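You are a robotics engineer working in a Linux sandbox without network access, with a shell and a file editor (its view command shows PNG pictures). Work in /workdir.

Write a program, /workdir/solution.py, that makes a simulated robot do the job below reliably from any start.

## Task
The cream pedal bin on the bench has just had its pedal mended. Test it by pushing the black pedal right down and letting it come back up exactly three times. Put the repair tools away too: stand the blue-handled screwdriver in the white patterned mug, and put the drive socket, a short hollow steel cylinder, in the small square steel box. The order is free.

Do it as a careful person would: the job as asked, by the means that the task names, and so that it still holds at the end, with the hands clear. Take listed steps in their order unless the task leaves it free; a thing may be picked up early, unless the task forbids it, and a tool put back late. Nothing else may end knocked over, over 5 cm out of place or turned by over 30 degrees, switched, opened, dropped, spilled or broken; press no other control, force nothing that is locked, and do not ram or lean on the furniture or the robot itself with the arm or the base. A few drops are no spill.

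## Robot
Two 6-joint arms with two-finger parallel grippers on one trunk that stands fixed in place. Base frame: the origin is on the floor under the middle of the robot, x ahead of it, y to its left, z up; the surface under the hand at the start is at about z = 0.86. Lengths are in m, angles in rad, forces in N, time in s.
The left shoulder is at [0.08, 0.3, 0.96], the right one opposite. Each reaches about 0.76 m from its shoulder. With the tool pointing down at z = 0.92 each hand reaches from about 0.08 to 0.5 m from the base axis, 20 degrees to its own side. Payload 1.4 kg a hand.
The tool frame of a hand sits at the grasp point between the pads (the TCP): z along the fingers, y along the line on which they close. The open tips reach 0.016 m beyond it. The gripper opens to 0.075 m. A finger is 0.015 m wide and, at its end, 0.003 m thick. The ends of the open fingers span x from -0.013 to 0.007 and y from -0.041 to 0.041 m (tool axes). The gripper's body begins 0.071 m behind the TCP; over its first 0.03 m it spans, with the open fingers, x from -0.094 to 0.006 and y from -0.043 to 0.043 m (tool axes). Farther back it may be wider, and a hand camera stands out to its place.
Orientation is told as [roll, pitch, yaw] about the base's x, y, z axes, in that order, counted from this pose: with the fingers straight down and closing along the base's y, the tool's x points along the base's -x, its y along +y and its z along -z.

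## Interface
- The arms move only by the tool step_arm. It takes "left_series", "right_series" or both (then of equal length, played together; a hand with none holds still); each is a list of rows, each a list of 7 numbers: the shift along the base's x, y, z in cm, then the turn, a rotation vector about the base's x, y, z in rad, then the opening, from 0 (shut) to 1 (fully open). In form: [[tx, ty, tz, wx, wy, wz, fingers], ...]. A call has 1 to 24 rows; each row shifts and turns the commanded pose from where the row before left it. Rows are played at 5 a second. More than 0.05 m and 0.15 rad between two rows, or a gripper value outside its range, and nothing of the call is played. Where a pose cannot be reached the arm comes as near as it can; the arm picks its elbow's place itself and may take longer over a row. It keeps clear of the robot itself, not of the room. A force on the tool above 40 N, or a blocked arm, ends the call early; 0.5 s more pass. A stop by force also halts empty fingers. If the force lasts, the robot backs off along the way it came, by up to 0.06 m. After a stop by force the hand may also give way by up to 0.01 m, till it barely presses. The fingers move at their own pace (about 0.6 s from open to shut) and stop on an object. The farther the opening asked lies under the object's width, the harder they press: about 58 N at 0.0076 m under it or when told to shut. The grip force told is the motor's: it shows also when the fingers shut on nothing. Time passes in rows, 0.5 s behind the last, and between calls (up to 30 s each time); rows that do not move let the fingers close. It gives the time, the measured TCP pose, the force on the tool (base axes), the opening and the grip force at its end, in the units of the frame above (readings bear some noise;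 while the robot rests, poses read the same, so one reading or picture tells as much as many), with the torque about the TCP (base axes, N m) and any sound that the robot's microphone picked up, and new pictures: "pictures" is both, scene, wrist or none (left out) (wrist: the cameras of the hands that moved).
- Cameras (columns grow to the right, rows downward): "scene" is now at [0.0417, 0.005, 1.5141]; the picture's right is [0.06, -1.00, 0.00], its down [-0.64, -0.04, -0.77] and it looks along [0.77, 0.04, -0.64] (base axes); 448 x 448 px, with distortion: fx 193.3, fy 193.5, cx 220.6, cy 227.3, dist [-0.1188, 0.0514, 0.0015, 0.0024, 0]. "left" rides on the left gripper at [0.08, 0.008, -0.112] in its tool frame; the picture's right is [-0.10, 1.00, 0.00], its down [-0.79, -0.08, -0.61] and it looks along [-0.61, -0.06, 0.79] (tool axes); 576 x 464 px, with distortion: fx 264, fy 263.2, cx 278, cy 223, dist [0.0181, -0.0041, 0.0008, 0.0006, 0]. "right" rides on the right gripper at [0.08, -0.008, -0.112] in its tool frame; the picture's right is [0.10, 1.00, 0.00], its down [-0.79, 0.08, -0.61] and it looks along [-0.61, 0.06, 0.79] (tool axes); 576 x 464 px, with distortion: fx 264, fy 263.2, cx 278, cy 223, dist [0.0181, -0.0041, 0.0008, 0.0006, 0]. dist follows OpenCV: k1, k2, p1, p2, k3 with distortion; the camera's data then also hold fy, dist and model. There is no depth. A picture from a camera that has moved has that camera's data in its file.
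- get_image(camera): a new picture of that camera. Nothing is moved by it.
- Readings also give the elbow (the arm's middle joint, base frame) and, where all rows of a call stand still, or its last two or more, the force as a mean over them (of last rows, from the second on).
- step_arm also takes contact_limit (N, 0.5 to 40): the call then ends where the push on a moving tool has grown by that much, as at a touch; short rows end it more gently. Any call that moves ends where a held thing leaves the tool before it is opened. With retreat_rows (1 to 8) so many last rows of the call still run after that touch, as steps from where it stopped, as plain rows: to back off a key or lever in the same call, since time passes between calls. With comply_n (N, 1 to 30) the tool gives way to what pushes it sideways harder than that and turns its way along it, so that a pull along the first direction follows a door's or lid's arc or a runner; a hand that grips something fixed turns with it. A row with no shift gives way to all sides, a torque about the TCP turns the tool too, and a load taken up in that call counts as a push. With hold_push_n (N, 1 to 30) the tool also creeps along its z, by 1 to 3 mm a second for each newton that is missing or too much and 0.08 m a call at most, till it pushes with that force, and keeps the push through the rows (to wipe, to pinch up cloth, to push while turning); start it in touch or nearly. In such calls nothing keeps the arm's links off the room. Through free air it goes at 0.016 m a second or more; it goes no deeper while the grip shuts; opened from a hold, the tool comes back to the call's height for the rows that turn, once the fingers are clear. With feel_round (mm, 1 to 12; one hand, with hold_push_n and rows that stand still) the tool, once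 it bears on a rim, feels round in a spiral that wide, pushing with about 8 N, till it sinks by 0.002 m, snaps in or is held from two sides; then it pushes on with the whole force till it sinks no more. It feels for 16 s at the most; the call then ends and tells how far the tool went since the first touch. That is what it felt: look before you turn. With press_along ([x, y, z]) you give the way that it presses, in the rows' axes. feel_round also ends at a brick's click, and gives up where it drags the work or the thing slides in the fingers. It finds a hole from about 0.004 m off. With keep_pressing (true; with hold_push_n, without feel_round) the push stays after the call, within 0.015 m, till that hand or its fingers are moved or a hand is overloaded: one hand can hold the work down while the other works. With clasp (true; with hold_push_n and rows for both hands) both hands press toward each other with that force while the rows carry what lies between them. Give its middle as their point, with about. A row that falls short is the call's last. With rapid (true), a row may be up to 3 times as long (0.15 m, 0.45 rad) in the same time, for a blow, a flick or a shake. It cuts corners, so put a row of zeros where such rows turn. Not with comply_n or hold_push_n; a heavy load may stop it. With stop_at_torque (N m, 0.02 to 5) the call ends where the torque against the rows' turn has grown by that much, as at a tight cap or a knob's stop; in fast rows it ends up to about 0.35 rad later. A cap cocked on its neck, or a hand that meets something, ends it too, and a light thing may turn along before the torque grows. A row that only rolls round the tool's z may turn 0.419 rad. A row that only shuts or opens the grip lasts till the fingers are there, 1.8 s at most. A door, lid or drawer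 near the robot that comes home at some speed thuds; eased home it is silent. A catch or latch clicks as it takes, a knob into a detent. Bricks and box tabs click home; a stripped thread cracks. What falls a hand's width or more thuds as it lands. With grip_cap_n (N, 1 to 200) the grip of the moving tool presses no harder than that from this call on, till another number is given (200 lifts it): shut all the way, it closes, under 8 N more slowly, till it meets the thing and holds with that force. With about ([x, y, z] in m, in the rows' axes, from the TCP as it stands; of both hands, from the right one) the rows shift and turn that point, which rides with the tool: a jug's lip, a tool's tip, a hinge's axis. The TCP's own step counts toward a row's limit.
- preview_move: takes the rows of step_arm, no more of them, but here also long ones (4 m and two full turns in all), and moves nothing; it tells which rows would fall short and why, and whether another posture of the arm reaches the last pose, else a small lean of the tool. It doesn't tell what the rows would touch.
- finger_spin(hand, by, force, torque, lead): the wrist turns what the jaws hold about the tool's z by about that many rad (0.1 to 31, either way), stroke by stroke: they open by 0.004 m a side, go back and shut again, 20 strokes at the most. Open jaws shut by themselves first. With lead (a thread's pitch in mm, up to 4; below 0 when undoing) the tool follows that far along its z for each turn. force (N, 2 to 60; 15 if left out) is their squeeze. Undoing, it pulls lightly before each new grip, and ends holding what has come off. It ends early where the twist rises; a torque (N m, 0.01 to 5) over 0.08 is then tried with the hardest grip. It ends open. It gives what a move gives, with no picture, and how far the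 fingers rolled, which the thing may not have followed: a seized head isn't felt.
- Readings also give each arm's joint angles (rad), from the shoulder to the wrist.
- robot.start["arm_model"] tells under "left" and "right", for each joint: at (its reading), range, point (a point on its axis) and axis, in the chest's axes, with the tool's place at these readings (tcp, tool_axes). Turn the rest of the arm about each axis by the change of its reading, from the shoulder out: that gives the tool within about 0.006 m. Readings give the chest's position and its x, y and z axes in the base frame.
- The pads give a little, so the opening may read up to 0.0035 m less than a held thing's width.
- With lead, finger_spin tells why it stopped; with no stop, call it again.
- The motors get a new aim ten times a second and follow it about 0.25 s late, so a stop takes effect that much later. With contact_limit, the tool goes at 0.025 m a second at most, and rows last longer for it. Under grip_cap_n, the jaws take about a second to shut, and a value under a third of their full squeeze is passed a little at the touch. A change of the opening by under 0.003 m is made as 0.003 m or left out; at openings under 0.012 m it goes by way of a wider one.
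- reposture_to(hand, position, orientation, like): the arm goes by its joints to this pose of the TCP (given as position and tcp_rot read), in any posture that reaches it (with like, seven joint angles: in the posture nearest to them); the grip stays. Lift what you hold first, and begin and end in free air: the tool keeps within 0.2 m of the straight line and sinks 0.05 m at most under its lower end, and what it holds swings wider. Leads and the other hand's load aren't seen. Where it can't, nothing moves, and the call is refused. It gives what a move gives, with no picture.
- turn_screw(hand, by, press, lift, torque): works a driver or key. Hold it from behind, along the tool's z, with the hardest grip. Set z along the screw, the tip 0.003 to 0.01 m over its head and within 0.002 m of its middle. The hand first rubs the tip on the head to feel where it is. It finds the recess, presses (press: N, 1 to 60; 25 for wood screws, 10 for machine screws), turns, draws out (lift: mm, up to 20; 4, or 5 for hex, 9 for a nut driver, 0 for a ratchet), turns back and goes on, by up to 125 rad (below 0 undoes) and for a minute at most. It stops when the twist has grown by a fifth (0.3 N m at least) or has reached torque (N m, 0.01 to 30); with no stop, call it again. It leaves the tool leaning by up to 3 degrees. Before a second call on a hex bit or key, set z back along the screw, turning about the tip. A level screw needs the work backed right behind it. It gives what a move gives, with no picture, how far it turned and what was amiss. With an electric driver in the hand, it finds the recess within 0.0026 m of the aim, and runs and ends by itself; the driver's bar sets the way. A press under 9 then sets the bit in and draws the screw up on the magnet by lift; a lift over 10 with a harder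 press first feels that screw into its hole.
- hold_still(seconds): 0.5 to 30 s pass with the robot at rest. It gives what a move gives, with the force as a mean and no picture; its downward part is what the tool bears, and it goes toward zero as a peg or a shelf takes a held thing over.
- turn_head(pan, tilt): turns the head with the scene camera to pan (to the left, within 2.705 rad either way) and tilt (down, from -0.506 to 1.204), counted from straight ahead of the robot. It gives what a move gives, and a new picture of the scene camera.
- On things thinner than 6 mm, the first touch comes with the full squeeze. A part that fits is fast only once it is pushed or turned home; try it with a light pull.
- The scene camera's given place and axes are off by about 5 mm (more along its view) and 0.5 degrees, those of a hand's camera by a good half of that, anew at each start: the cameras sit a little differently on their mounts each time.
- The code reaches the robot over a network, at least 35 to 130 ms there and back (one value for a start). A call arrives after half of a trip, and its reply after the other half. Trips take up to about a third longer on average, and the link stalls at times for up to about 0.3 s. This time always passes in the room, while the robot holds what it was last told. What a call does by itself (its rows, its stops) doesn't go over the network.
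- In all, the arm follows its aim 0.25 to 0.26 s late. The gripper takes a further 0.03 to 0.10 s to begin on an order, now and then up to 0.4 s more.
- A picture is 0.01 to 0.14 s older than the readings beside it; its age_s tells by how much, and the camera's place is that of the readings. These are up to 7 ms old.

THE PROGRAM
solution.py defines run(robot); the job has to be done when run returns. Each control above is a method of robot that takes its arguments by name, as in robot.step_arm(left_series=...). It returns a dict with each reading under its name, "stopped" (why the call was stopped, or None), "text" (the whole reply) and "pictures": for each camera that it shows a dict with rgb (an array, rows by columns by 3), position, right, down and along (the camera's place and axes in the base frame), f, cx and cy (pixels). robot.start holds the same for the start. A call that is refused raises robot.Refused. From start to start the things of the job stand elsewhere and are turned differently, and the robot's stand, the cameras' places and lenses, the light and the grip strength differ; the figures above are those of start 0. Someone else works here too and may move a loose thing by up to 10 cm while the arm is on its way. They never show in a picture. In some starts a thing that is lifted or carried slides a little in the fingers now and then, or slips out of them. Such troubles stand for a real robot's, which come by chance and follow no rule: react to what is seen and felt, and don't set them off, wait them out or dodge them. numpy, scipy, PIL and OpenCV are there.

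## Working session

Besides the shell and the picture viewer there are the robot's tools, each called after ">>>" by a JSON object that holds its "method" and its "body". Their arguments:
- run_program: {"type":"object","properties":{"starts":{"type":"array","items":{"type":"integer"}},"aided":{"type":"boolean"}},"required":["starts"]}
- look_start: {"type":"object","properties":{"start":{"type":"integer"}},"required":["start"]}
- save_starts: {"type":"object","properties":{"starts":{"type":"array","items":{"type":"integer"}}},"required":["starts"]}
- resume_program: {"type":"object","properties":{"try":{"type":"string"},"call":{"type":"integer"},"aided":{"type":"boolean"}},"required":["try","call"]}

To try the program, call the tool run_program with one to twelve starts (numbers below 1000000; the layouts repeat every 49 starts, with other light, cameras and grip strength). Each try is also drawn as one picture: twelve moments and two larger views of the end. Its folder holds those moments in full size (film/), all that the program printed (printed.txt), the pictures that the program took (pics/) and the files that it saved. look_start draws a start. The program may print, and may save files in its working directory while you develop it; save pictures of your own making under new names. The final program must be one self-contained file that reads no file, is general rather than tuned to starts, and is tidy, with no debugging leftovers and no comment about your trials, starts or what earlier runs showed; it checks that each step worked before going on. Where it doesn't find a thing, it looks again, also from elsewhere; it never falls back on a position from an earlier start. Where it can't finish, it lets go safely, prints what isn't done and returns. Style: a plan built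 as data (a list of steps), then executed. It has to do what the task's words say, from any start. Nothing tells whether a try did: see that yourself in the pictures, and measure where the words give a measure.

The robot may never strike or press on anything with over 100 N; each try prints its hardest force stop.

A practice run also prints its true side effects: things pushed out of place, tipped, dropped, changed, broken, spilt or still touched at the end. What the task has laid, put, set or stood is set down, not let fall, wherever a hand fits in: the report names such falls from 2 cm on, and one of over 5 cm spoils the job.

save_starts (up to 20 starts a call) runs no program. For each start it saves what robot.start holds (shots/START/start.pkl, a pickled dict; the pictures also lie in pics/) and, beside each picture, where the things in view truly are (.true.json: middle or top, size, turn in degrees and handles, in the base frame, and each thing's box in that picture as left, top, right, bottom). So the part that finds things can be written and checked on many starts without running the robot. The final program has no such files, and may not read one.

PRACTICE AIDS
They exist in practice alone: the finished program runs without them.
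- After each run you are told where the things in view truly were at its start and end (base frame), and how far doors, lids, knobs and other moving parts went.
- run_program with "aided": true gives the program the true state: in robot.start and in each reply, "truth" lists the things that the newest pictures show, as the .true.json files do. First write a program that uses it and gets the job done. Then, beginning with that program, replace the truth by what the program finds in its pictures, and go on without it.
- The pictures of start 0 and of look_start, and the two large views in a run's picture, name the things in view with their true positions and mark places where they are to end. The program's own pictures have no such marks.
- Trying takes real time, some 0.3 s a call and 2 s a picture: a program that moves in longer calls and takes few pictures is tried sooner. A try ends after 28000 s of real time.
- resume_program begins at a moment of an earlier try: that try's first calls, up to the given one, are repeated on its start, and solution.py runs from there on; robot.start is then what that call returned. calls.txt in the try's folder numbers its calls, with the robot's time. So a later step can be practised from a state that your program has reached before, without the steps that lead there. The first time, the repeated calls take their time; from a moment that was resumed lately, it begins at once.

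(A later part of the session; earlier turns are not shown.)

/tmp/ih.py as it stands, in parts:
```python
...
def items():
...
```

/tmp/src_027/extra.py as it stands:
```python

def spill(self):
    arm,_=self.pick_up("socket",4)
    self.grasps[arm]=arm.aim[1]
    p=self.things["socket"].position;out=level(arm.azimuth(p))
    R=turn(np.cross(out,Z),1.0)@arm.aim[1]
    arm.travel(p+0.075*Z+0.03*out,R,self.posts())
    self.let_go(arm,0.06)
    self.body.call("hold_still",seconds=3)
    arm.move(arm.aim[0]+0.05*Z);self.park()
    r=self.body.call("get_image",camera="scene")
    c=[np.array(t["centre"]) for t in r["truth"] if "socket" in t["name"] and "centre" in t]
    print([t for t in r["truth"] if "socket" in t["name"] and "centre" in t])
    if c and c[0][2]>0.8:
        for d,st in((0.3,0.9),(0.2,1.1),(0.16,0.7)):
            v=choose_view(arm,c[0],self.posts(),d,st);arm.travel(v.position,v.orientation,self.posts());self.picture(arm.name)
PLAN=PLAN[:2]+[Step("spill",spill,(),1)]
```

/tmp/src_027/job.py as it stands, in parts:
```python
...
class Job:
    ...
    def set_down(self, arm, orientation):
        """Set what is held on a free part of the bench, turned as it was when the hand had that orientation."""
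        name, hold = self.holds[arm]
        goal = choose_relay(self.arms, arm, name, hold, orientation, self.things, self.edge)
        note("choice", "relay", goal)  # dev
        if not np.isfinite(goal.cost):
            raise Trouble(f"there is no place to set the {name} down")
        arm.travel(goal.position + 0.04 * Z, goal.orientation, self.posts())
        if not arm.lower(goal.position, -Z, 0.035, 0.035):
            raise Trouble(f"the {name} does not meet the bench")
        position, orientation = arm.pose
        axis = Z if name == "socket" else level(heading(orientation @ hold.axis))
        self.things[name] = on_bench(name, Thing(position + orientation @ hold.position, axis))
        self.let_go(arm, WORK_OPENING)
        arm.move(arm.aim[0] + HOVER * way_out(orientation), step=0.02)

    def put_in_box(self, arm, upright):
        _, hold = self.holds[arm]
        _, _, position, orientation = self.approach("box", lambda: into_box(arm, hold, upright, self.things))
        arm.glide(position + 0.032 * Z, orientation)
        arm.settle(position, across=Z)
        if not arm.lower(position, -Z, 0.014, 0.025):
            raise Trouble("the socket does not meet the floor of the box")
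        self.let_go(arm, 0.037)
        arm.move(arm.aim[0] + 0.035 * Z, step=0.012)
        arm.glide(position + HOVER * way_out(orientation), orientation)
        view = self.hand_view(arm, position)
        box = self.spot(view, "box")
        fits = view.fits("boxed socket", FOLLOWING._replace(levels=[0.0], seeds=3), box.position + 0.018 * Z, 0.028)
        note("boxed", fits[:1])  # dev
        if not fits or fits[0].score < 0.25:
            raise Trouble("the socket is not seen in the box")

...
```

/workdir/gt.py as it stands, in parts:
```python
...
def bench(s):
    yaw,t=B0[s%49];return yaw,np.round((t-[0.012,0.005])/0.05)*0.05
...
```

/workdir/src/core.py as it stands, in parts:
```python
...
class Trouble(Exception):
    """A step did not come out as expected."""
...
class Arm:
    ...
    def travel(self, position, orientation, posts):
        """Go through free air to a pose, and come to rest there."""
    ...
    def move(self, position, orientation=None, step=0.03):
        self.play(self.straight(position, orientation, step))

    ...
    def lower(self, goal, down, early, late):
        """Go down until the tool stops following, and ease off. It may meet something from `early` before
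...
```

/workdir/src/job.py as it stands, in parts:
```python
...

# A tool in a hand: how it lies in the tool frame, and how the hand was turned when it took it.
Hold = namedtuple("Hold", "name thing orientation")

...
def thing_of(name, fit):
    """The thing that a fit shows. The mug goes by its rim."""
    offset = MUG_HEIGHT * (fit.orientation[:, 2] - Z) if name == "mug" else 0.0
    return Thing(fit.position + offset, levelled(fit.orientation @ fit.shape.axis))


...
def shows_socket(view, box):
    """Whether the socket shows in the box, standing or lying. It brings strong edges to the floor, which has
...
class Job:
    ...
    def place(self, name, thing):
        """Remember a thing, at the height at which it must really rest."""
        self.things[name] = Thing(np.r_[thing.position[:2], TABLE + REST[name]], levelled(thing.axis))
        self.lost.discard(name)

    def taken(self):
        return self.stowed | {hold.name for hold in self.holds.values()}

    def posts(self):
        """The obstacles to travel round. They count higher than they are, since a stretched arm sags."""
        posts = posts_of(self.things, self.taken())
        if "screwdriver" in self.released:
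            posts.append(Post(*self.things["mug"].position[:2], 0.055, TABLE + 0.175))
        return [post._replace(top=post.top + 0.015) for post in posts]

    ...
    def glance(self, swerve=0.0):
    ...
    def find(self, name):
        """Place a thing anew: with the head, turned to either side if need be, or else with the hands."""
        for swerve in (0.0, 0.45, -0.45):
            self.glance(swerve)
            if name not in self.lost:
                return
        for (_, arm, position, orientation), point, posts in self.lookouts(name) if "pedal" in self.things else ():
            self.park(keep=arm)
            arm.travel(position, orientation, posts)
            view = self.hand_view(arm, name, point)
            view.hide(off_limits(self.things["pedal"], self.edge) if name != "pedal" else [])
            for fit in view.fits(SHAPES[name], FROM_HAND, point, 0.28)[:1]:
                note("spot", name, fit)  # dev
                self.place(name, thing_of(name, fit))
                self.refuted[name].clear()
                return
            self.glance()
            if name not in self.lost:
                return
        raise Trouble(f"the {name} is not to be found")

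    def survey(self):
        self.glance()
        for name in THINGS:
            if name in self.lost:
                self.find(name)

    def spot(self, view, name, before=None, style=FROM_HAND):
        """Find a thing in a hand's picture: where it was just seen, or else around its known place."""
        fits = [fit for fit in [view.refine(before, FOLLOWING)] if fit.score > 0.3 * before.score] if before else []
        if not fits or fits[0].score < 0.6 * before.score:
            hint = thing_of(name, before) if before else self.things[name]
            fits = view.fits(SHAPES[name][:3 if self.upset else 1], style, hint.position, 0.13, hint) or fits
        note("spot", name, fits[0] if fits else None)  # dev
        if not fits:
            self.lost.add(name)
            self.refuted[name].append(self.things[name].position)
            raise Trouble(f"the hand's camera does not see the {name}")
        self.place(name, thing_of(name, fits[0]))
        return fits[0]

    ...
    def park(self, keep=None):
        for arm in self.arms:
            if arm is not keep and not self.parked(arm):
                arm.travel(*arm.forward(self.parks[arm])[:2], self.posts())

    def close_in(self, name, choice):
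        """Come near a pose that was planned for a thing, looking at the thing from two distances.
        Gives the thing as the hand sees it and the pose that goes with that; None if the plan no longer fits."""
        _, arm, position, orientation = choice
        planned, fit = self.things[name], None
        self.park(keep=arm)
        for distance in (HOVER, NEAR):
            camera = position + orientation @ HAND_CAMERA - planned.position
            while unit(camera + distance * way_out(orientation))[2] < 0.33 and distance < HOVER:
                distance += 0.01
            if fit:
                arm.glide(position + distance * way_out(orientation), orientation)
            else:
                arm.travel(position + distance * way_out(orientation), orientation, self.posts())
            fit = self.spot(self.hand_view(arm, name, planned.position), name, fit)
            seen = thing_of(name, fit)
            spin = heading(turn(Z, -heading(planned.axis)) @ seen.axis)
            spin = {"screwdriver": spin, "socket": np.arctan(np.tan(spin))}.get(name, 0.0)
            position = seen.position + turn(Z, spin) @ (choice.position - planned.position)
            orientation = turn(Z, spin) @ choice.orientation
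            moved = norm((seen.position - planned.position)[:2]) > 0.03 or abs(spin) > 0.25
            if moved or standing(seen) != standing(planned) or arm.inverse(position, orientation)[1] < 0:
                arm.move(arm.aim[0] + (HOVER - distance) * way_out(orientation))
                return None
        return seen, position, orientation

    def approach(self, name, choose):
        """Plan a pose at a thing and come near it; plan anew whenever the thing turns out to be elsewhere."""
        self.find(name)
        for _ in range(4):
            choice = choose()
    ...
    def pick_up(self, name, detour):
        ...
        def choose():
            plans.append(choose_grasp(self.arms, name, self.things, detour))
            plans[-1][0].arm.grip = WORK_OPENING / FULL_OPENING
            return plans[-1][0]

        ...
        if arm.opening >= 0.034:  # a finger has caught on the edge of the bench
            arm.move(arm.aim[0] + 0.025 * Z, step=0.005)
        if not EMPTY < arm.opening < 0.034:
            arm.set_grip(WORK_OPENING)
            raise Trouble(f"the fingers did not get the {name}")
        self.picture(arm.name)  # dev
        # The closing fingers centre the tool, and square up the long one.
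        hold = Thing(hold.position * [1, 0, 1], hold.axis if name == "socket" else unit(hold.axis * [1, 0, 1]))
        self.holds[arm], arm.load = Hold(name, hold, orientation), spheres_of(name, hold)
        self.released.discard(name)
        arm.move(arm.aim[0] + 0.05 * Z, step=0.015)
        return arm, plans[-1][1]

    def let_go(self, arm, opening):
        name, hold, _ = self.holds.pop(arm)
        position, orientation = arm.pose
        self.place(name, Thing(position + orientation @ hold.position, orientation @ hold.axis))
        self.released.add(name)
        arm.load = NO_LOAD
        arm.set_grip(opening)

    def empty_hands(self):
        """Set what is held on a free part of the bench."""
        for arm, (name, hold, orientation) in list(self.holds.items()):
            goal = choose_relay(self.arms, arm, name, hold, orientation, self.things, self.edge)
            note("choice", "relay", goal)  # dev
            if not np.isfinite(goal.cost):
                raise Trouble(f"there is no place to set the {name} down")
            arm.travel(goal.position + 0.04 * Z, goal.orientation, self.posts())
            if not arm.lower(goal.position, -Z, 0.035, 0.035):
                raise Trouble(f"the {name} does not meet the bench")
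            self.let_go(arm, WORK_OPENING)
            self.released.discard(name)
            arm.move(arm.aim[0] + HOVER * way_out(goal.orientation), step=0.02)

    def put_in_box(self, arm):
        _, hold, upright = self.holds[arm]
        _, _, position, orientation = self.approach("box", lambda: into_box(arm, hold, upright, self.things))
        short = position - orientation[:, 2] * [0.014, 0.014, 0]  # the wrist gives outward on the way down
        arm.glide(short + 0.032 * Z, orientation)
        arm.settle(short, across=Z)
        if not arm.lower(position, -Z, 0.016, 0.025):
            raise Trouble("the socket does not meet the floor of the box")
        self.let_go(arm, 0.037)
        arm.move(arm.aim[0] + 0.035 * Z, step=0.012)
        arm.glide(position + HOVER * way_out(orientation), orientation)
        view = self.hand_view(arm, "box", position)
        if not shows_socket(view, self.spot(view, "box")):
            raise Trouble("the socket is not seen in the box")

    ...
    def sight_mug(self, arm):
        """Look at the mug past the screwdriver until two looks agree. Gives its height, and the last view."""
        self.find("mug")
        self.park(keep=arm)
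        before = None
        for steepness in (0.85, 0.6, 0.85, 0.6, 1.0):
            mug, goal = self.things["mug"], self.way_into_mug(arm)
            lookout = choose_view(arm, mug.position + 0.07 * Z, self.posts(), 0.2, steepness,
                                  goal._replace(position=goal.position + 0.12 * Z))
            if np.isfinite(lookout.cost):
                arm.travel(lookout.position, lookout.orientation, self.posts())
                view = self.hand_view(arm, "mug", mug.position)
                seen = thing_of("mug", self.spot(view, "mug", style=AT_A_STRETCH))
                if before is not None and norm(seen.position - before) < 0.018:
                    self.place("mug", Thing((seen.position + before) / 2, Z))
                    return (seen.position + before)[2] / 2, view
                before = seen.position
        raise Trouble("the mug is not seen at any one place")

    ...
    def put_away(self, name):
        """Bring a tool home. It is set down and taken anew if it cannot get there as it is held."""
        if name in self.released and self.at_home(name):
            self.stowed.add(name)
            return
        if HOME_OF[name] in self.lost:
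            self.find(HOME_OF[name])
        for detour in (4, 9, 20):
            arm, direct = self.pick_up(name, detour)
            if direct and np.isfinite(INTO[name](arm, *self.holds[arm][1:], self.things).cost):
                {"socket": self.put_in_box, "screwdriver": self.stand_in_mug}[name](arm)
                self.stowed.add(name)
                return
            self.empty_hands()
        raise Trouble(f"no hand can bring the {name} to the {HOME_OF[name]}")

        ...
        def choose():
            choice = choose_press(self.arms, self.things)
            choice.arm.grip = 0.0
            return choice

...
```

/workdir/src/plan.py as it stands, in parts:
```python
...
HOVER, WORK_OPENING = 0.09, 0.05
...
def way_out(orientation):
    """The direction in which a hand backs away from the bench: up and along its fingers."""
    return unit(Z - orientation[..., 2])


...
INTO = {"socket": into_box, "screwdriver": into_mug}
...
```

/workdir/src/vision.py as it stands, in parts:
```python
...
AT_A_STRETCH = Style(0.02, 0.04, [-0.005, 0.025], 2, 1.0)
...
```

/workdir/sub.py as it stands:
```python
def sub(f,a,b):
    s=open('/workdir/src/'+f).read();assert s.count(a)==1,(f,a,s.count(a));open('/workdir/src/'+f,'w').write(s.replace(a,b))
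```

```bash
cd /workdir; cat > /tmp/e6.py <<'E'
import sys,re;sys.path.insert(0,'/workdir')
from sub import sub
sub('job.py','''# A tool in a hand: how it lies in the tool frame, and how the hand was turned when it took it.
Hold = namedtuple("Hold", "name thing orientation")''','''# A tool in a hand: how it lies in the tool frame, and the hand's pose when it took it.
Hold = namedtuple("Hold", "name thing position orientation")''')
sub('job.py','''        """The obstacles to travel round. They count higher than they are, since a stretched arm sags."""''',
'''        """The obstacles to travel round. They count larger than they are, since a soft arm sags and trails."""''')
sub('job.py','post._replace(top=post.top + 0.015) for','post._replace(radius=1.12 * post.radius, top=post.top + 0.015) for')
sub('job.py','''        """Place a thing anew: with the head, turned to either side if need be, or else with the hands."""
        for swerve in (0.0, 0.45, -0.45):
            self.glance(swerve)
            if name not in self.lost:
                return
''','''        """Place a thing anew: with the head; if need be with the arms out of its way and turned to either side;
        or else with the hands."""
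        for swerve in (0.0, 0.0, 0.45, -0.45):
            self.glance(swerve)
            if name not in self.lost:
                return
            self.park()
''')
sub('job.py','''        """Find a thing in a hand's picture: where it was just seen, or else around its known place."""''',
'''        """Find a thing in a hand's picture: where it was just seen, or else around its known place.
        If it is not there, it counts as lost."""''')
sub('job.py','''            raise Trouble(f"the hand's camera does not see the {name}")
''','''            return None
''')
sub('job.py','''            seen = thing_of(name, fit)
            spin =''','''            if not fit:
                break
            seen = thing_of(name, fit)
            spin =''')
sub('job.py','''                arm.move(arm.aim[0] + (HOVER - distance) * way_out(orientation))
                return None
        return seen, position, orientation
''','''                break
        else:
            return seen, position, orientation
        arm.move(arm.aim[0] + (HOVER - distance) * way_out(orientation))
        return None
''')
sub('job.py','''        self.find(name)
        for _ in range(4):
            choice = choose()
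''','''        for count in range(5):
            if count == 0 or name in self.lost:
                self.find(name)
            choice = choose()
''')
sub('job.py','Hold(name, hold, orientation), spheres_of','Hold(name, hold, position, orientation), spheres_of')
sub('job.py','''        name, hold, _ = self.holds.pop(arm)
''','''        name, hold, _, _ = self.holds.pop(arm)
''')
sub('job.py','''        """Set what is held on a free part of the bench."""
        for arm, (name, hold, orientation) in list(self.holds.items()):
''','''        """Set what is held on a handy part of the bench, or else back where it was taken."""
        for arm, (name, hold, position, orientation) in list(self.holds.items()):
''')
sub('job.py','''            if not np.isfinite(goal.cost):
                raise Trouble(f"there is no place to set the {name} down")
            arm.travel(goal.position + 0.04 * Z, goal.orientation, self.posts())
            if not arm.lower(goal.position, -Z, 0.035, 0.035):
''','''            if np.isfinite(goal.cost):
                position, orientation = goal.position, goal.orientation
            self.park(keep=arm)
            arm.travel(position + 0.04 * Z, orientation, self.posts())
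            if not arm.lower(position, -Z, 0.035, 0.035):
''')
sub('job.py','HOVER * way_out(goal.orientation), step=0.02)','HOVER * way_out(orientation), step=0.02)')
sub('job.py','        _, hold, upright = self.holds[arm]\n','        _, hold, _, upright = self.holds[arm]\n')
sub('job.py','''        if not shows_socket(view, self.spot(view, "box")):
''','''        box = self.spot(view, "box")
        if not (box and shows_socket(view, box)):
''')
sub('job.py','''        self.find("mug")
        self.park(keep=arm)
        before = None
        for steepness in (0.85, 0.6, 0.85, 0.6, 1.0):
''','''        before = None
        for count, steepness in enumerate((0.85, 0.6, 0.85, 0.6, 1.0, 0.7)):
            if count == 0 or "mug" in self.lost:
                self.find("mug")
                self.park(keep=arm)
''')
sub('job.py','''                seen = thing_of("mug", self.spot(view, "mug", style=AT_A_STRETCH))
                if before''','''                fit = self.spot(view, "mug", style=AT_A_STRETCH)
                if not fit:
                    continue
                seen = thing_of("mug", fit)
                if before''')
sub('job.py','''            if direct and np.isfinite(INTO[name](arm, *self.holds[arm][1:], self.things).cost):
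''','''            hold = self.holds[arm]
            if direct and np.isfinite(INTO[name](arm, hold.thing, hold.orientation, self.things).cost):
''')
E
python /tmp/e6.py; sed -n 150,240p src/job.py
```

```text
        self.glance()
        for name in THINGS:
            if name in self.lost:
                self.find(name)

    def spot(self, view, name, before=None, style=FROM_HAND):
        """Find a thing in a hand's picture: where it was just seen, or else around its known place.
        If it is not there, it counts as lost."""
        fits = [fit for fit in [view.refine(before, FOLLOWING)] if fit.score > 0.3 * before.score] if before else []
        if not fits or fits[0].score < 0.6 * before.score:
            hint = thing_of(name, before) if before else self.things[name]
            fits = view.fits(SHAPES[name][:3 if self.upset else 1], style, hint.position, 0.13, hint) or fits
        note("spot", name, fits[0] if fits else None)  # dev
        if not fits:
            self.lost.add(name)
            self.refuted[name].append(self.things[name].position)
            return None
        self.place(name, thing_of(name, fits[0]))
        return fits[0]

    # ---- moving

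    def raise_hands(self):
        """Lift both hands from where they start, and swing them out of the head's view."""
        for arm in self.arms:
            arm.get_in_step()
        self.body.play({arm: arm.straight(arm.aim[0] + 0.08 * Z, step=0.045) for arm in self.arms})
        self.body.play({arm: arm.swing([self.parks[arm]]) for arm in self.arms})

    def parked(self, arm):
        return norm(arm.aim[0] - arm.forward(self.parks[arm])[0]) < 0.03

    def park(self, keep=None):
        for arm in self.arms:
            if arm is not keep and not self.parked(arm):
                arm.travel(*arm.forward(self.parks[arm])[:2], self.posts())

    def close_in(self, name, choice):
        """Come near a pose that was planned for a thing, looking at the thing from two distances.
        Gives the thing as the hand sees it and the pose that goes with that; None if the plan no longer fits."""
        _, arm, position, orientation = choice
        planned, fit = self.things[name], None
        self.park(keep=arm)
        for distance in (HOVER, NEAR):
            camera = position + orientation @ HAND_CAMERA - planned.position
            while unit(camera + distance * way_out(orientation))[2] < 0.33 and distance < HOVER:
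                distance += 0.01
            if fit:
                arm.glide(position + distance * way_out(orientation), orientation)
            else:
                arm.travel(position + distance * way_out(orientation), orientation, self.posts())
            fit = self.spot(self.hand_view(arm, name, planned.position), name, fit)
            if not fit:
                break
            seen = thing_of(name, fit)
            spin = heading(turn(Z, -heading(planned.axis)) @ seen.axis)
            spin = {"screwdriver": spin, "socket": np.arctan(np.tan(spin))}.get(name, 0.0)
            position = seen.position + turn(Z, spin) @ (choice.position - planned.position)
            orientation = turn(Z, spin) @ choice.orientation
            moved = norm((seen.position - planned.position)[:2]) > 0.03 or abs(spin) > 0.25
            if moved or standing(seen) != standing(planned) or arm.inverse(position, orientation)[1] < 0:
                break
        else:
            return seen, position, orientation
        arm.move(arm.aim[0] + (HOVER - distance) * way_out(orientation))
        return None

    def approach(self, name, choose):
        """Plan a pose at a thing and come near it; plan anew whenever the thing turns out to be elsewhere."""
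        for count in range(5):
            if count == 0 or name in self.lost:
                self.find(name)
            choice = choose()
            if not np.isfinite(choice.cost):
                raise Trouble(f"no hand can work at the {name}")
            note("choice", name, choice)  # dev
            found = self.close_in(name, choice)
            if found:
                return choice.arm, *found
        raise Trouble(f"the {name} is not seen at any one place")

    # ---- the tools

    def pick_up(self, name, detour):
        """Grasp a tool and lift it. Gives the arm, and whether the tool can go straight home from that grasp."""
        plans = []

        def choose():
            plans.append(choose_grasp(self.arms, name, self.things, detour))
            plans[-1][0].arm.grip = WORK_OPENING / FULL_OPENING
            return plans[-1][0]
```

```bash
cd /workdir && ls && wc -l src/*.py && cat build.py && cat src/extra.py
```

```text
__pycache__
bench0.pkl
build.py
cam.py
dev.py
dump.py
dump2.py
es.py
extra
extra_shift.py
extra_slip.py
extra_topple.py
gmask.pkl
gt.py
keep
kin.py
map0.pkl
mkmap.py
mkmap2.py
pics
pn.py
rec.py
reg.py
runs
sheet.py
shots
sm.py
solution.py
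src
start0
sub.py
tl.py
tr.py
viz
vz.py
  345 src/core.py
   16 src/extra.py
  497 src/job.py
  211 src/plan.py
  310 src/vision.py
 1379 total
"""python build.py [dev]: join src/ into solution.py"""
import sys,re
dev='dev' in sys.argv
out=''
for n in ['core','plan','vision','job']:
    s=open(f'/workdir/src/{n}.py').read()
    s=re.sub(r'^from \w+ import \*  # dev\n','',s)
    out+=s+'\n'
if not dev: out=''.join(l for l in out.splitlines(True) if not l.rstrip().endswith('# dev'))
out=out.rstrip()+'\n'
if dev:
    out+='''

import pickle
class Rec:
    def __init__(s,robot):
        s._r=robot;s.start=robot.start;s.Refused=robot.Refused;s.LOG=[]
    def __getattr__(s,n):
        f=getattr(s._r,n)
        def g(**k):
            r=f(**k);s.LOG.append(dict(control=n,args=k,reply=r,tag=None));return r
        return g
def plain(x):
    if isinstance(x,Arm): return x.name
    if isinstance(x,Shape): return next((k for v in SHAPES.values() for k,y in enumerate(v) if y is x),0)
    if isinstance(x,(tuple,list)): return [plain(v) for v in x]
    return x
real_run=run
def run(robot):
    global REC
    REC=Rec(robot)
    try: real_run(REC)
    finally:
        pickle.dump((REC.start,REC.LOG),open('log.pkl','wb'));pickle.dump(plain(NOTES),open('notes.pkl','wb'))
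'''
    import os
    if os.path.exists('/workdir/src/extra.py'): out+=open('/workdir/src/extra.py').read()
open('/workdir/solution.py','w').write(out)
compile(out,'solution.py','exec');print(len(out.splitlines()),'lines')

SHIFTED=set()
real_find=Job.find
def find(self,name):
    real_find(self,name)
    import sys
    if name!="pedal" and name not in SHIFTED and sys._getframe(1).f_code.co_name in("approach","sight_mug"):
        SHIFTED.add(name);t=self.things[name];rng=np.random.default_rng(int(abs(t.position[0])*1e7))
        for _ in range(200):
            p=t.position+rng.uniform(0.06,0.1)*level(rng.uniform(0,6.3));pd=self.things["pedal"]
            forth=(p-pd.position)@pd.axis
            if forth<self.edge-0.04 and norm((p-pd.position+0.15*pd.axis)[:2])>0.2 and all(norm((p-o.position)[:2])>0.1 for k,o in self.things.items() if k!=name and k not in self.taken()) and norm(np.abs(p)-SHOULDER_PLACE)<0.68: break
        else: return
        print("MIMIC shift",name,(p-t.position).round(3),len(REC.LOG))
        self.things[name]=Thing(p,turn(Z,rng.uniform(-0.5,0.5))@t.axis)
Job.find=find
```

```bash
cd /workdir && cat src/core.py
```

```text
"""Put the socket and the screwdriver away, then test the bin's pedal three times.

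The head camera finds the things roughly. The hand's camera then places each one
relative to the fingers, by fitting its known outline. Heights are found by touch.
PLAN, at the end of the file, lists the steps.
"""
from collections import namedtuple
from itertools import product

import cv2
import numpy as np
from scipy.spatial.transform import Rotation

NOTES = []  # dev
def note(*a): NOTES.append((len(REC.LOG), a))  # dev
# ---------------------------------------------------------------- geometry

TABLE = 0.86
X, Y, Z = np.eye(3)
FINGERS_DOWN = np.diag([-1.0, 1.0, -1.0])

# An obstacle, as an upright cylinder. Where something may stick out of it, only the
# share `trust` of a sideways gap counts.
Post = namedtuple("Post", "x y radius top trust", defaults=[1.0])


class Trouble(Exception):
    """A step did not come out as expected."""


def norm(v):
    return np.linalg.norm(v, axis=-1)


def unit(v):
    return v / (norm(v)[..., None] + 1e-12)


def level(angle):
    """Horizontal unit vectors with these headings."""
    angle = np.asarray(angle, float)
    return np.stack([np.cos(angle), np.sin(angle), 0 * angle], -1)


def heading(v):
    return np.arctan2(v[..., 1], v[..., 0])


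def turn(axis, angle=1.0):
    """Rotation matrices for the rotation vectors axis * angle."""
    vectors = np.asarray(axis, float) * np.asarray(angle, float)[..., None]
    return Rotation.from_rotvec(vectors.reshape(-1, 3)).as_matrix().reshape(vectors.shape + (3,))


def turn_between(first, second):
    """The rotation vector that takes one orientation to the other."""
    return Rotation.from_matrix(second @ first.T).as_rotvec()


def leaning(azimuth, tilt, roll=0.0):
    """Tool orientation with the fingers tilted from straight down toward an azimuth."""
    return turn(Z, azimuth) @ turn(-Y, tilt) @ FINGERS_DOWN @ turn(Z, roll)


def grid(*ranges):
    """All combinations of the given values, one array for each range."""
    return [a.ravel() for a in np.meshgrid(*ranges, indexing="ij")]


def gap_to(posts, centres, radii):
    """Least distance from spheres to the posts."""
    gap = np.full(centres.shape[:-2], 1.0)
    for post in posts:
        side = (np.hypot(centres[..., 0] - post.x, centres[..., 1] - post.y) - post.radius - radii) * post.trust
        gap = np.minimum(gap, np.maximum(side, centres[..., 2] - post.top - radii).min(-1))
    return gap


# ---------------------------------------------------------------- the arms

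SHOULDER_PLACE = np.array([0.06, 0.3, 0.96])
SHOULDER, UPPER_ARM, WRIST, HAND, HAND_OFFSET = 0.02, 0.264, 0.074, 0.1663, 0.044
FOREARM, FOREARM_BEND = np.hypot(0.245, 0.06), np.arctan2(0.06, 0.245)
JOINT_LOW = np.array([-2.583, -1.536, 0.035, -1.536, 0.035, -2.06])
JOINT_HIGH = np.array([3.019, 2.06, 3.054, 1.536, 3.107, 2.06])
LEAST_BEND = 0.3  # with a straighter elbow the arm no longer follows its command
STIFFNESS = np.array([80.0, 80.0, 80.0, 10.0, 10.0, 10.0])  # N m / rad
ARM_LAG, WRIST_LAG = 0.165, 0.075  # rad; a joint that lags by 0.2 counts as blocked
PUSH = 18.5  # N
FULL_OPENING, EMPTY = 0.075, 0.012
FINGERTIP = np.array([0.0, 0.0, 0.015])
HAND_CAMERA = np.array([0.08, 0.0, -0.112])

# Spheres (x, y, z, radius) in the tool frame; a finger's y counts from its pad.
FINGER_SPHERES = np.array([[-0.002, 0.0, 0.009, 0.007], [-0.005, 0.002, -0.018, 0.009],
                           [-0.006, 0.008, -0.04, 0.012], [-0.03, 0.008, -0.045, 0.012],
                           [-0.005, 0.02, -0.06, 0.013], [-0.045, 0.02, -0.06, 0.013]])
BODY_SPHERES = np.array([[x, y, -0.09, 0.025] for x, y in product((-0.016, -0.044, -0.072), (-0.022, 0.022))]
                        + [[-0.044, 0, -0.125, 0.036], [-0.044, 0, -0.166, 0.04],
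                           [0.035, 0, -0.12, 0.016], [*HAND_CAMERA, 0.02]])
NO_LOAD = np.zeros((0, 4))
LINK_RADII = np.array([0.055, 0.04, 0.045, 0.038])  # at the elbow, the forearm, the wrist and the wrist's outer motor


class Arm:
    """Kinematics of one arm, and its moves. `aim` mirrors the commanded pose."""

    def __init__(self, body, name):
        self.body, self.name = body, name
        self.side = 1.0 if name == "left" else -1.0
        self.base = SHOULDER_PLACE * [1, self.side, 1]
        self.aim = self.pose
        self.grip = min(self.opening / FULL_OPENING, 1.0)
        self.load = NO_LOAD
        self.in_step = True

    @property
    def pose(self):
        state = self.body.state
        turned = Rotation.from_euler("xyz", state[self.name + "_tcp_rot"]).as_matrix()
        return np.array(state[self.name + "_position"]), turned @ FINGERS_DOWN

    @property
    def opening(self):
        return self.body.state[self.name + "_opening"]

    @property
    def lowest_tip(self):
        position, orientation = self.pose
        return position[2] + min(orientation[2] @ corner for corner in product(
            (-0.008, 0.006), (-self.opening / 2, self.opening / 2), (0.016,)))

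    def azimuth(self, point):
        return heading(point - self.base)

    def forward(self, q):
        """Tool position and orientation, and the middles of the spheres that cover the arm."""
        q = np.asarray(q, float)
        out = level(-self.side * q[..., 0])
        across = np.cross(Z, out)

        def along(angle):
            return np.sin(angle)[..., None] * out + np.cos(angle)[..., None] * Z

        pitch = q[..., 1] + q[..., 2] + q[..., 3]
        elbow = self.base + SHOULDER * out + UPPER_ARM * along(q[..., 1])
        wrist = elbow + FOREARM * along(q[..., 1] + q[..., 2] - FOREARM_BEND)
        yaw, roll = self.side * (q[..., 4:5] - np.pi / 2), -self.side * q[..., 5:6]
        z = np.cos(yaw) * along(pitch) + np.sin(yaw) * across
        y = np.cos(yaw) * across - np.sin(yaw) * along(pitch)
        x = along(pitch + np.pi / 2)
        links = np.stack([elbow, (elbow + wrist) / 2, wrist, wrist + WRIST * along(pitch) - 0.07 * x], -2)
        x, y = np.cos(roll) * x + np.sin(roll) * y, np.cos(roll) * y - np.sin(roll) * x
        position = wrist + WRIST * along(pitch) + HAND * z + HAND_OFFSET * x
        return position, np.stack([x, y, z], -1), links

    def inverse(self, position, orientation):
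        """Joint angles, and how far they stay from their limits (below 0: out of reach)."""
        x, z = orientation[..., 0], orientation[..., 2]
        centre = position - HAND * z - HAND_OFFSET * x - self.base
        out = level(heading(centre))
        across = np.cross(Z, out)
        yaw = np.arcsin(np.clip((z * across).sum(-1), -1, 1))
        pitch = (np.arctan2((z * out).sum(-1), z[..., 2]) + np.pi / 2) % (2 * np.pi) - np.pi / 2
        sin, cos = np.sin(pitch), np.cos(pitch)
        far, high = (centre * out).sum(-1) - SHOULDER - WRIST * sin, centre[..., 2] - WRIST * cos
        fold = (far ** 2 + high ** 2 - UPPER_ARM ** 2 - FOREARM ** 2) / (2 * UPPER_ARM * FOREARM)
        spare = np.where(fold < 1, np.arccos(np.clip(fold, -1, 1)), 1 - fold) - LEAST_BEND
        bend = LEAST_BEND + np.maximum(spare, 0)
        lift = np.arctan2(far, high) - np.arctan2(FOREARM * np.sin(bend), UPPER_ARM + FOREARM * np.cos(bend))
        ahead = sin[..., None] * out + cos[..., None] * Z
        x0 = cos[..., None] * out - sin[..., None] * Z
        y0 = np.cos(yaw)[..., None] * across - np.sin(yaw)[..., None] * ahead
        roll = np.arctan2((x * y0).sum(-1), (x * x0).sum(-1))
        q = np.stack([-self.side * heading(centre), lift, bend + FOREARM_BEND, pitch - lift - bend - FOREARM_BEND,
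                      np.pi / 2 + self.side * yaw, -self.side * roll], -1)
        return q, np.minimum(spare, np.minimum(q - JOINT_LOW, JOINT_HIGH - q).min(-1))

    def torques(self, q, force):
        """Joint torques that make the fingertips push with this force."""
        nudged = np.asarray(q)[..., None, :] + 1e-4 * np.vstack([np.zeros(6), np.eye(6)])
        position, orientation, _ = self.forward(nudged)
        tips = position + orientation @ FINGERTIP
        return ((tips[..., 1:, :] - tips[..., :1, :]) @ force) / 1e-4

    def clearance(self, q, posts, opening=None, load=None, at_work=False):
        """Least gap to the bench and the posts. At work, fingers and load may touch the bench."""
        position, orientation, links = self.forward(q)
        finger = FINGER_SPHERES + [0, (self.grip * FULL_OPENING if opening is None else opening) / 2, 0, 0]
        spheres = np.vstack([BODY_SPHERES, finger, finger * [1, -1, 1, 1], self.load if load is None else load])
        hand = position[..., None, :] + spheres[:, :3] @ np.swapaxes(orientation, -1, -2)
        centres, radii = np.concatenate([links, hand], -2), np.r_[LINK_RADII, spheres[:, 3]]
        height = (centres[..., 2] - TABLE - radii)[..., :len(LINK_RADII) + len(BODY_SPHERES) if at_work else None]
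        return np.minimum(gap_to(posts, centres, radii), height.min(-1))

    def rows(self, poses):
        """step_arm rows that lead from the commanded pose through the given ones."""
        poses = [self.aim] + list(poses)
        return [[*map(float, (b[0] - a[0]) * 100), *map(float, turn_between(a[1], b[1])), float(self.grip)]
                for a, b in zip(poses, poses[1:])]

    def play(self, poses):
        self.body.play({self: poses})

    def straight(self, position, orientation=None, step=0.03):
        """Poses along a straight line from the commanded pose, drawn in where the line is out of reach."""
        start, turned = self.aim
        swing = np.zeros(3) if orientation is None else turn_between(turned, orientation)
        count = int(max(norm(position - start) / step, norm(swing) / 0.12)) + 1
        shares = np.arange(1, count + 1) / count
        q = self.inverse(start + np.outer(shares, position - start), turn(swing, shares) @ turned)[0]
        return list(zip(*self.forward(q.clip(JOINT_LOW, JOINT_HIGH))[:2]))

    def swing(self, corners, step=0.045):
        """Poses along straight joint moves from the commanded pose through the corners."""
        corners = [self.inverse(*self.aim)[0], *corners]
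        fine = np.vstack([np.linspace(a, b, 80) for a, b in zip(corners, corners[1:])])
        position, orientation, _ = self.forward(fine)
        turned = Rotation.from_matrix(orientation[1:] @ np.swapaxes(orientation[:-1], 1, 2)).magnitude()
        effort = np.r_[0, np.cumsum(np.maximum(norm(np.diff(position, axis=0)) / step, turned / (3 * step)))]
        marks = np.linspace(0, effort[-1], int(effort[-1]) + 2)[1:]
        q = np.stack([np.interp(marks, effort, angles) for angles in fine.T], -1)
        return list(zip(*self.forward(q)[:2]))

    def route(self, goal, posts):
        """Corners of a short joint path that keeps clear, and low while something is held."""
        start = self.inverse(*self.aim)[0]
        random = np.random.default_rng(0)
        spread = random.random((400, 1, 1)) * [0.3, 0.6, 0.6, 0.6, 0.2, 0.3]
        vias = start + (goal - start) * np.array([[0.2], [0.8]]) + spread * random.normal(size=(400, 2, 6))
        corners = np.concatenate([np.tile(start, (400, 1, 1)), vias.clip(JOINT_LOW + 0.05, JOINT_HIGH - 0.05),
                                  np.tile(goal, (400, 1, 1))], 1)
        corners[0, 1:3] = start + (goal - start) * np.array([[0.2], [0.8]])
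        paths = np.concatenate([np.linspace(corners[:, k], corners[:, k + 1], n, axis=1)
                                for k, n in enumerate((6, 14, 6))], 1)
        gaps = self.clearance(paths, posts)
        position, orientation, _ = self.forward(paths)
        travelled = norm(np.diff(position, axis=1)).cumsum(1)
        ends = np.minimum(gaps[:, :1] + 0.3 * travelled, gaps[:, -1:] + 0.3 * (travelled[:, -1:] - travelled))
        squeeze = np.maximum(np.minimum(ends, 0.04) - gaps[:, 1:], 0).max(1)
        astray = (norm(self.inverse(position, orientation)[0] - paths) > 0.01).any(1) | (position[..., 0] < 0).any(1)
        cost = norm(np.diff(paths, axis=1)).sum(1) + 2 * travelled[:, -1] + 150 * squeeze + 100 * astray
        cost += 10 * position[..., 2].mean(1) * bool(len(self.load))
        best = cost.argmin()
        if gaps[best].min() < min(gaps[0, 0], gaps[0, -1], 0.015) - 0.008:
            raise Trouble(f"the {self.name} arm finds no clear way")
        return corners[best, 1:]

    def travel(self, position, orientation, posts):
        """Go through free air to a pose, and come to rest there."""
        goal, room = self.inverse(position, orientation)
        if room < 0:
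            raise Trouble(f"the {self.name} arm cannot reach there")
        self.get_in_step()
        poses = self.swing(self.route(goal, posts), 0.035 if len(self.load) else 0.045)
        self.play(poses + poses[-1:])

    def move(self, position, orientation=None, step=0.03):
        self.play(self.straight(position, orientation, step))

    def glide(self, position, orientation, step=0.02):
        """Go straight to a pose nearby. The joints are soft, so the command keeps its lead over the reading."""
        poses = self.straight(position + self.aim[0] - self.pose[0], orientation, step)
        self.play(poses + poses[-1:])

    def settle(self, position, across):
        """Shift the command until the reading lies on the line through a position along `across`."""
        for _ in range(2):
            error = np.cross(across, np.cross(position - self.pose[0], across))
            if norm(error) > 0.003:
                self.move(self.aim[0] + error * min(1.0, 0.015 / norm(error)))

    def lower(self, goal, down, early, late):
        """Go down until the tool stops following, and ease off. It may meet something from `early` before
        the goal on, and goes no farther than `late` beyond it. Gives whether it has met something."""
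        lost = 0.0
        while (left := (goal - self.pose[0]) @ down) > -late:
            stride = 0.006 if lost else np.clip(left - 0.6 * early, 0.006, 0.03)
            self.move(self.aim[0] + stride * down, step=max(stride / 3.9, 0.0035))
            missed = stride - left + (goal - self.pose[0]) @ down
            stuck, lost = lost > 0, lost + missed if missed > 0.4 * stride else 0.0
            note("lower", stride, missed, (goal - self.pose[0]) @ down)  # dev
            if stuck and lost > (0.009 if left < early else 0.03):  # stiff joints may take that long to start
                self.move(self.aim[0] - (lost - 0.003) * down)
                if left > early:
                    raise Trouble(f"the {self.name} hand is stopped {left:.3f} m too high")
                return True
        return False

    def bear_down(self, depth, effort):
        """From a touch, push something down by a depth and keep it there, in one call. The command leads the joints
        by what they give. The push leans outward to spare the wrist, which may lag far only while the call lasts."""
        position, orientation = self.pose
        rows = np.arange(1, 25)
        depths = depth * np.interp(rows, [0, 5, 10, 16], [0, 0.1, 0.4, 1])
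        way = self.inverse(position - depths[:, None] * Z, orientation)[0]
        gives = self.torques(way, 0.27 * level(-self.side * way[0, 0]) - Z) / STIFFNESS  # rad for each newton
        force = effort * min(PUSH, ARM_LAG / np.abs(gives[-1, :3]).max())
        held = min(0.4 * force, WRIST_LAG / np.abs(gives[-1, 3:]).max())
        forces = np.interp(rows, [0, 5, 16, 19, 24], [0, 0.65 * force, force, force, held])
        note("stroke", force, held, way[0], force * gives[-1])  # dev
        self.play(list(zip(*self.forward(way + forces[:, None] * gives)[:2])))

        self.grip = opening / FULL_OPENING
        self.play([self.aim] * 2)

    def get_in_step(self):
        """After a stop the commanded pose is known only roughly; in free air, set it anew."""
        if not self.in_step:
            position, orientation = self.pose
            angles = Rotation.from_matrix(orientation @ FINGERS_DOWN).as_euler("xyz")
            self.body.call("reposture_to", hand=self.name, position=position.tolist(), orientation=angles.tolist())
            self.aim, self.in_step = (position, orientation), True


class Body:
    """The link to the robot, with its latest readings."""

    def __init__(self, robot):
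        self.robot, self.state, self.sounds = robot, dict(robot.start), ""
        self.arms = [Arm(self, "left"), Arm(self, "right")]

    def call(self, control, **arguments):
        try:
            reply = getattr(self.robot, control)(**arguments)
        except self.robot.Refused as refusal:
            raise Trouble(f"{control} was refused: {refusal}") from None
        self.state.update(reply)
        self.sounds += str(reply.get("heard") or "")
        return reply

    def play(self, moves):
        """Lead each of the given arms through its list of poses, all at once."""
        for first in range(0, max(map(len, moves.values())), 24):
            count = min(24, max(map(len, moves.values())) - first)
            parts = {arm: (poses + poses[-1:] * (first + count))[first:first + count] for arm, poses in moves.items()}
            reply = self.call("step_arm", **{arm.name + "_series": arm.rows(poses) for arm, poses in parts.items()})
            for arm, poses in parts.items():
                arm.aim = arm.pose if reply["stopped"] else poses[-1]
                arm.in_step &= not reply["stopped"]
            if reply["stopped"]:
                raise Trouble(reply["stopped"])
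            if any(len(arm.load) and arm.opening < EMPTY for arm in self.arms):
                raise Trouble("the tool has slipped out of the fingers")
```

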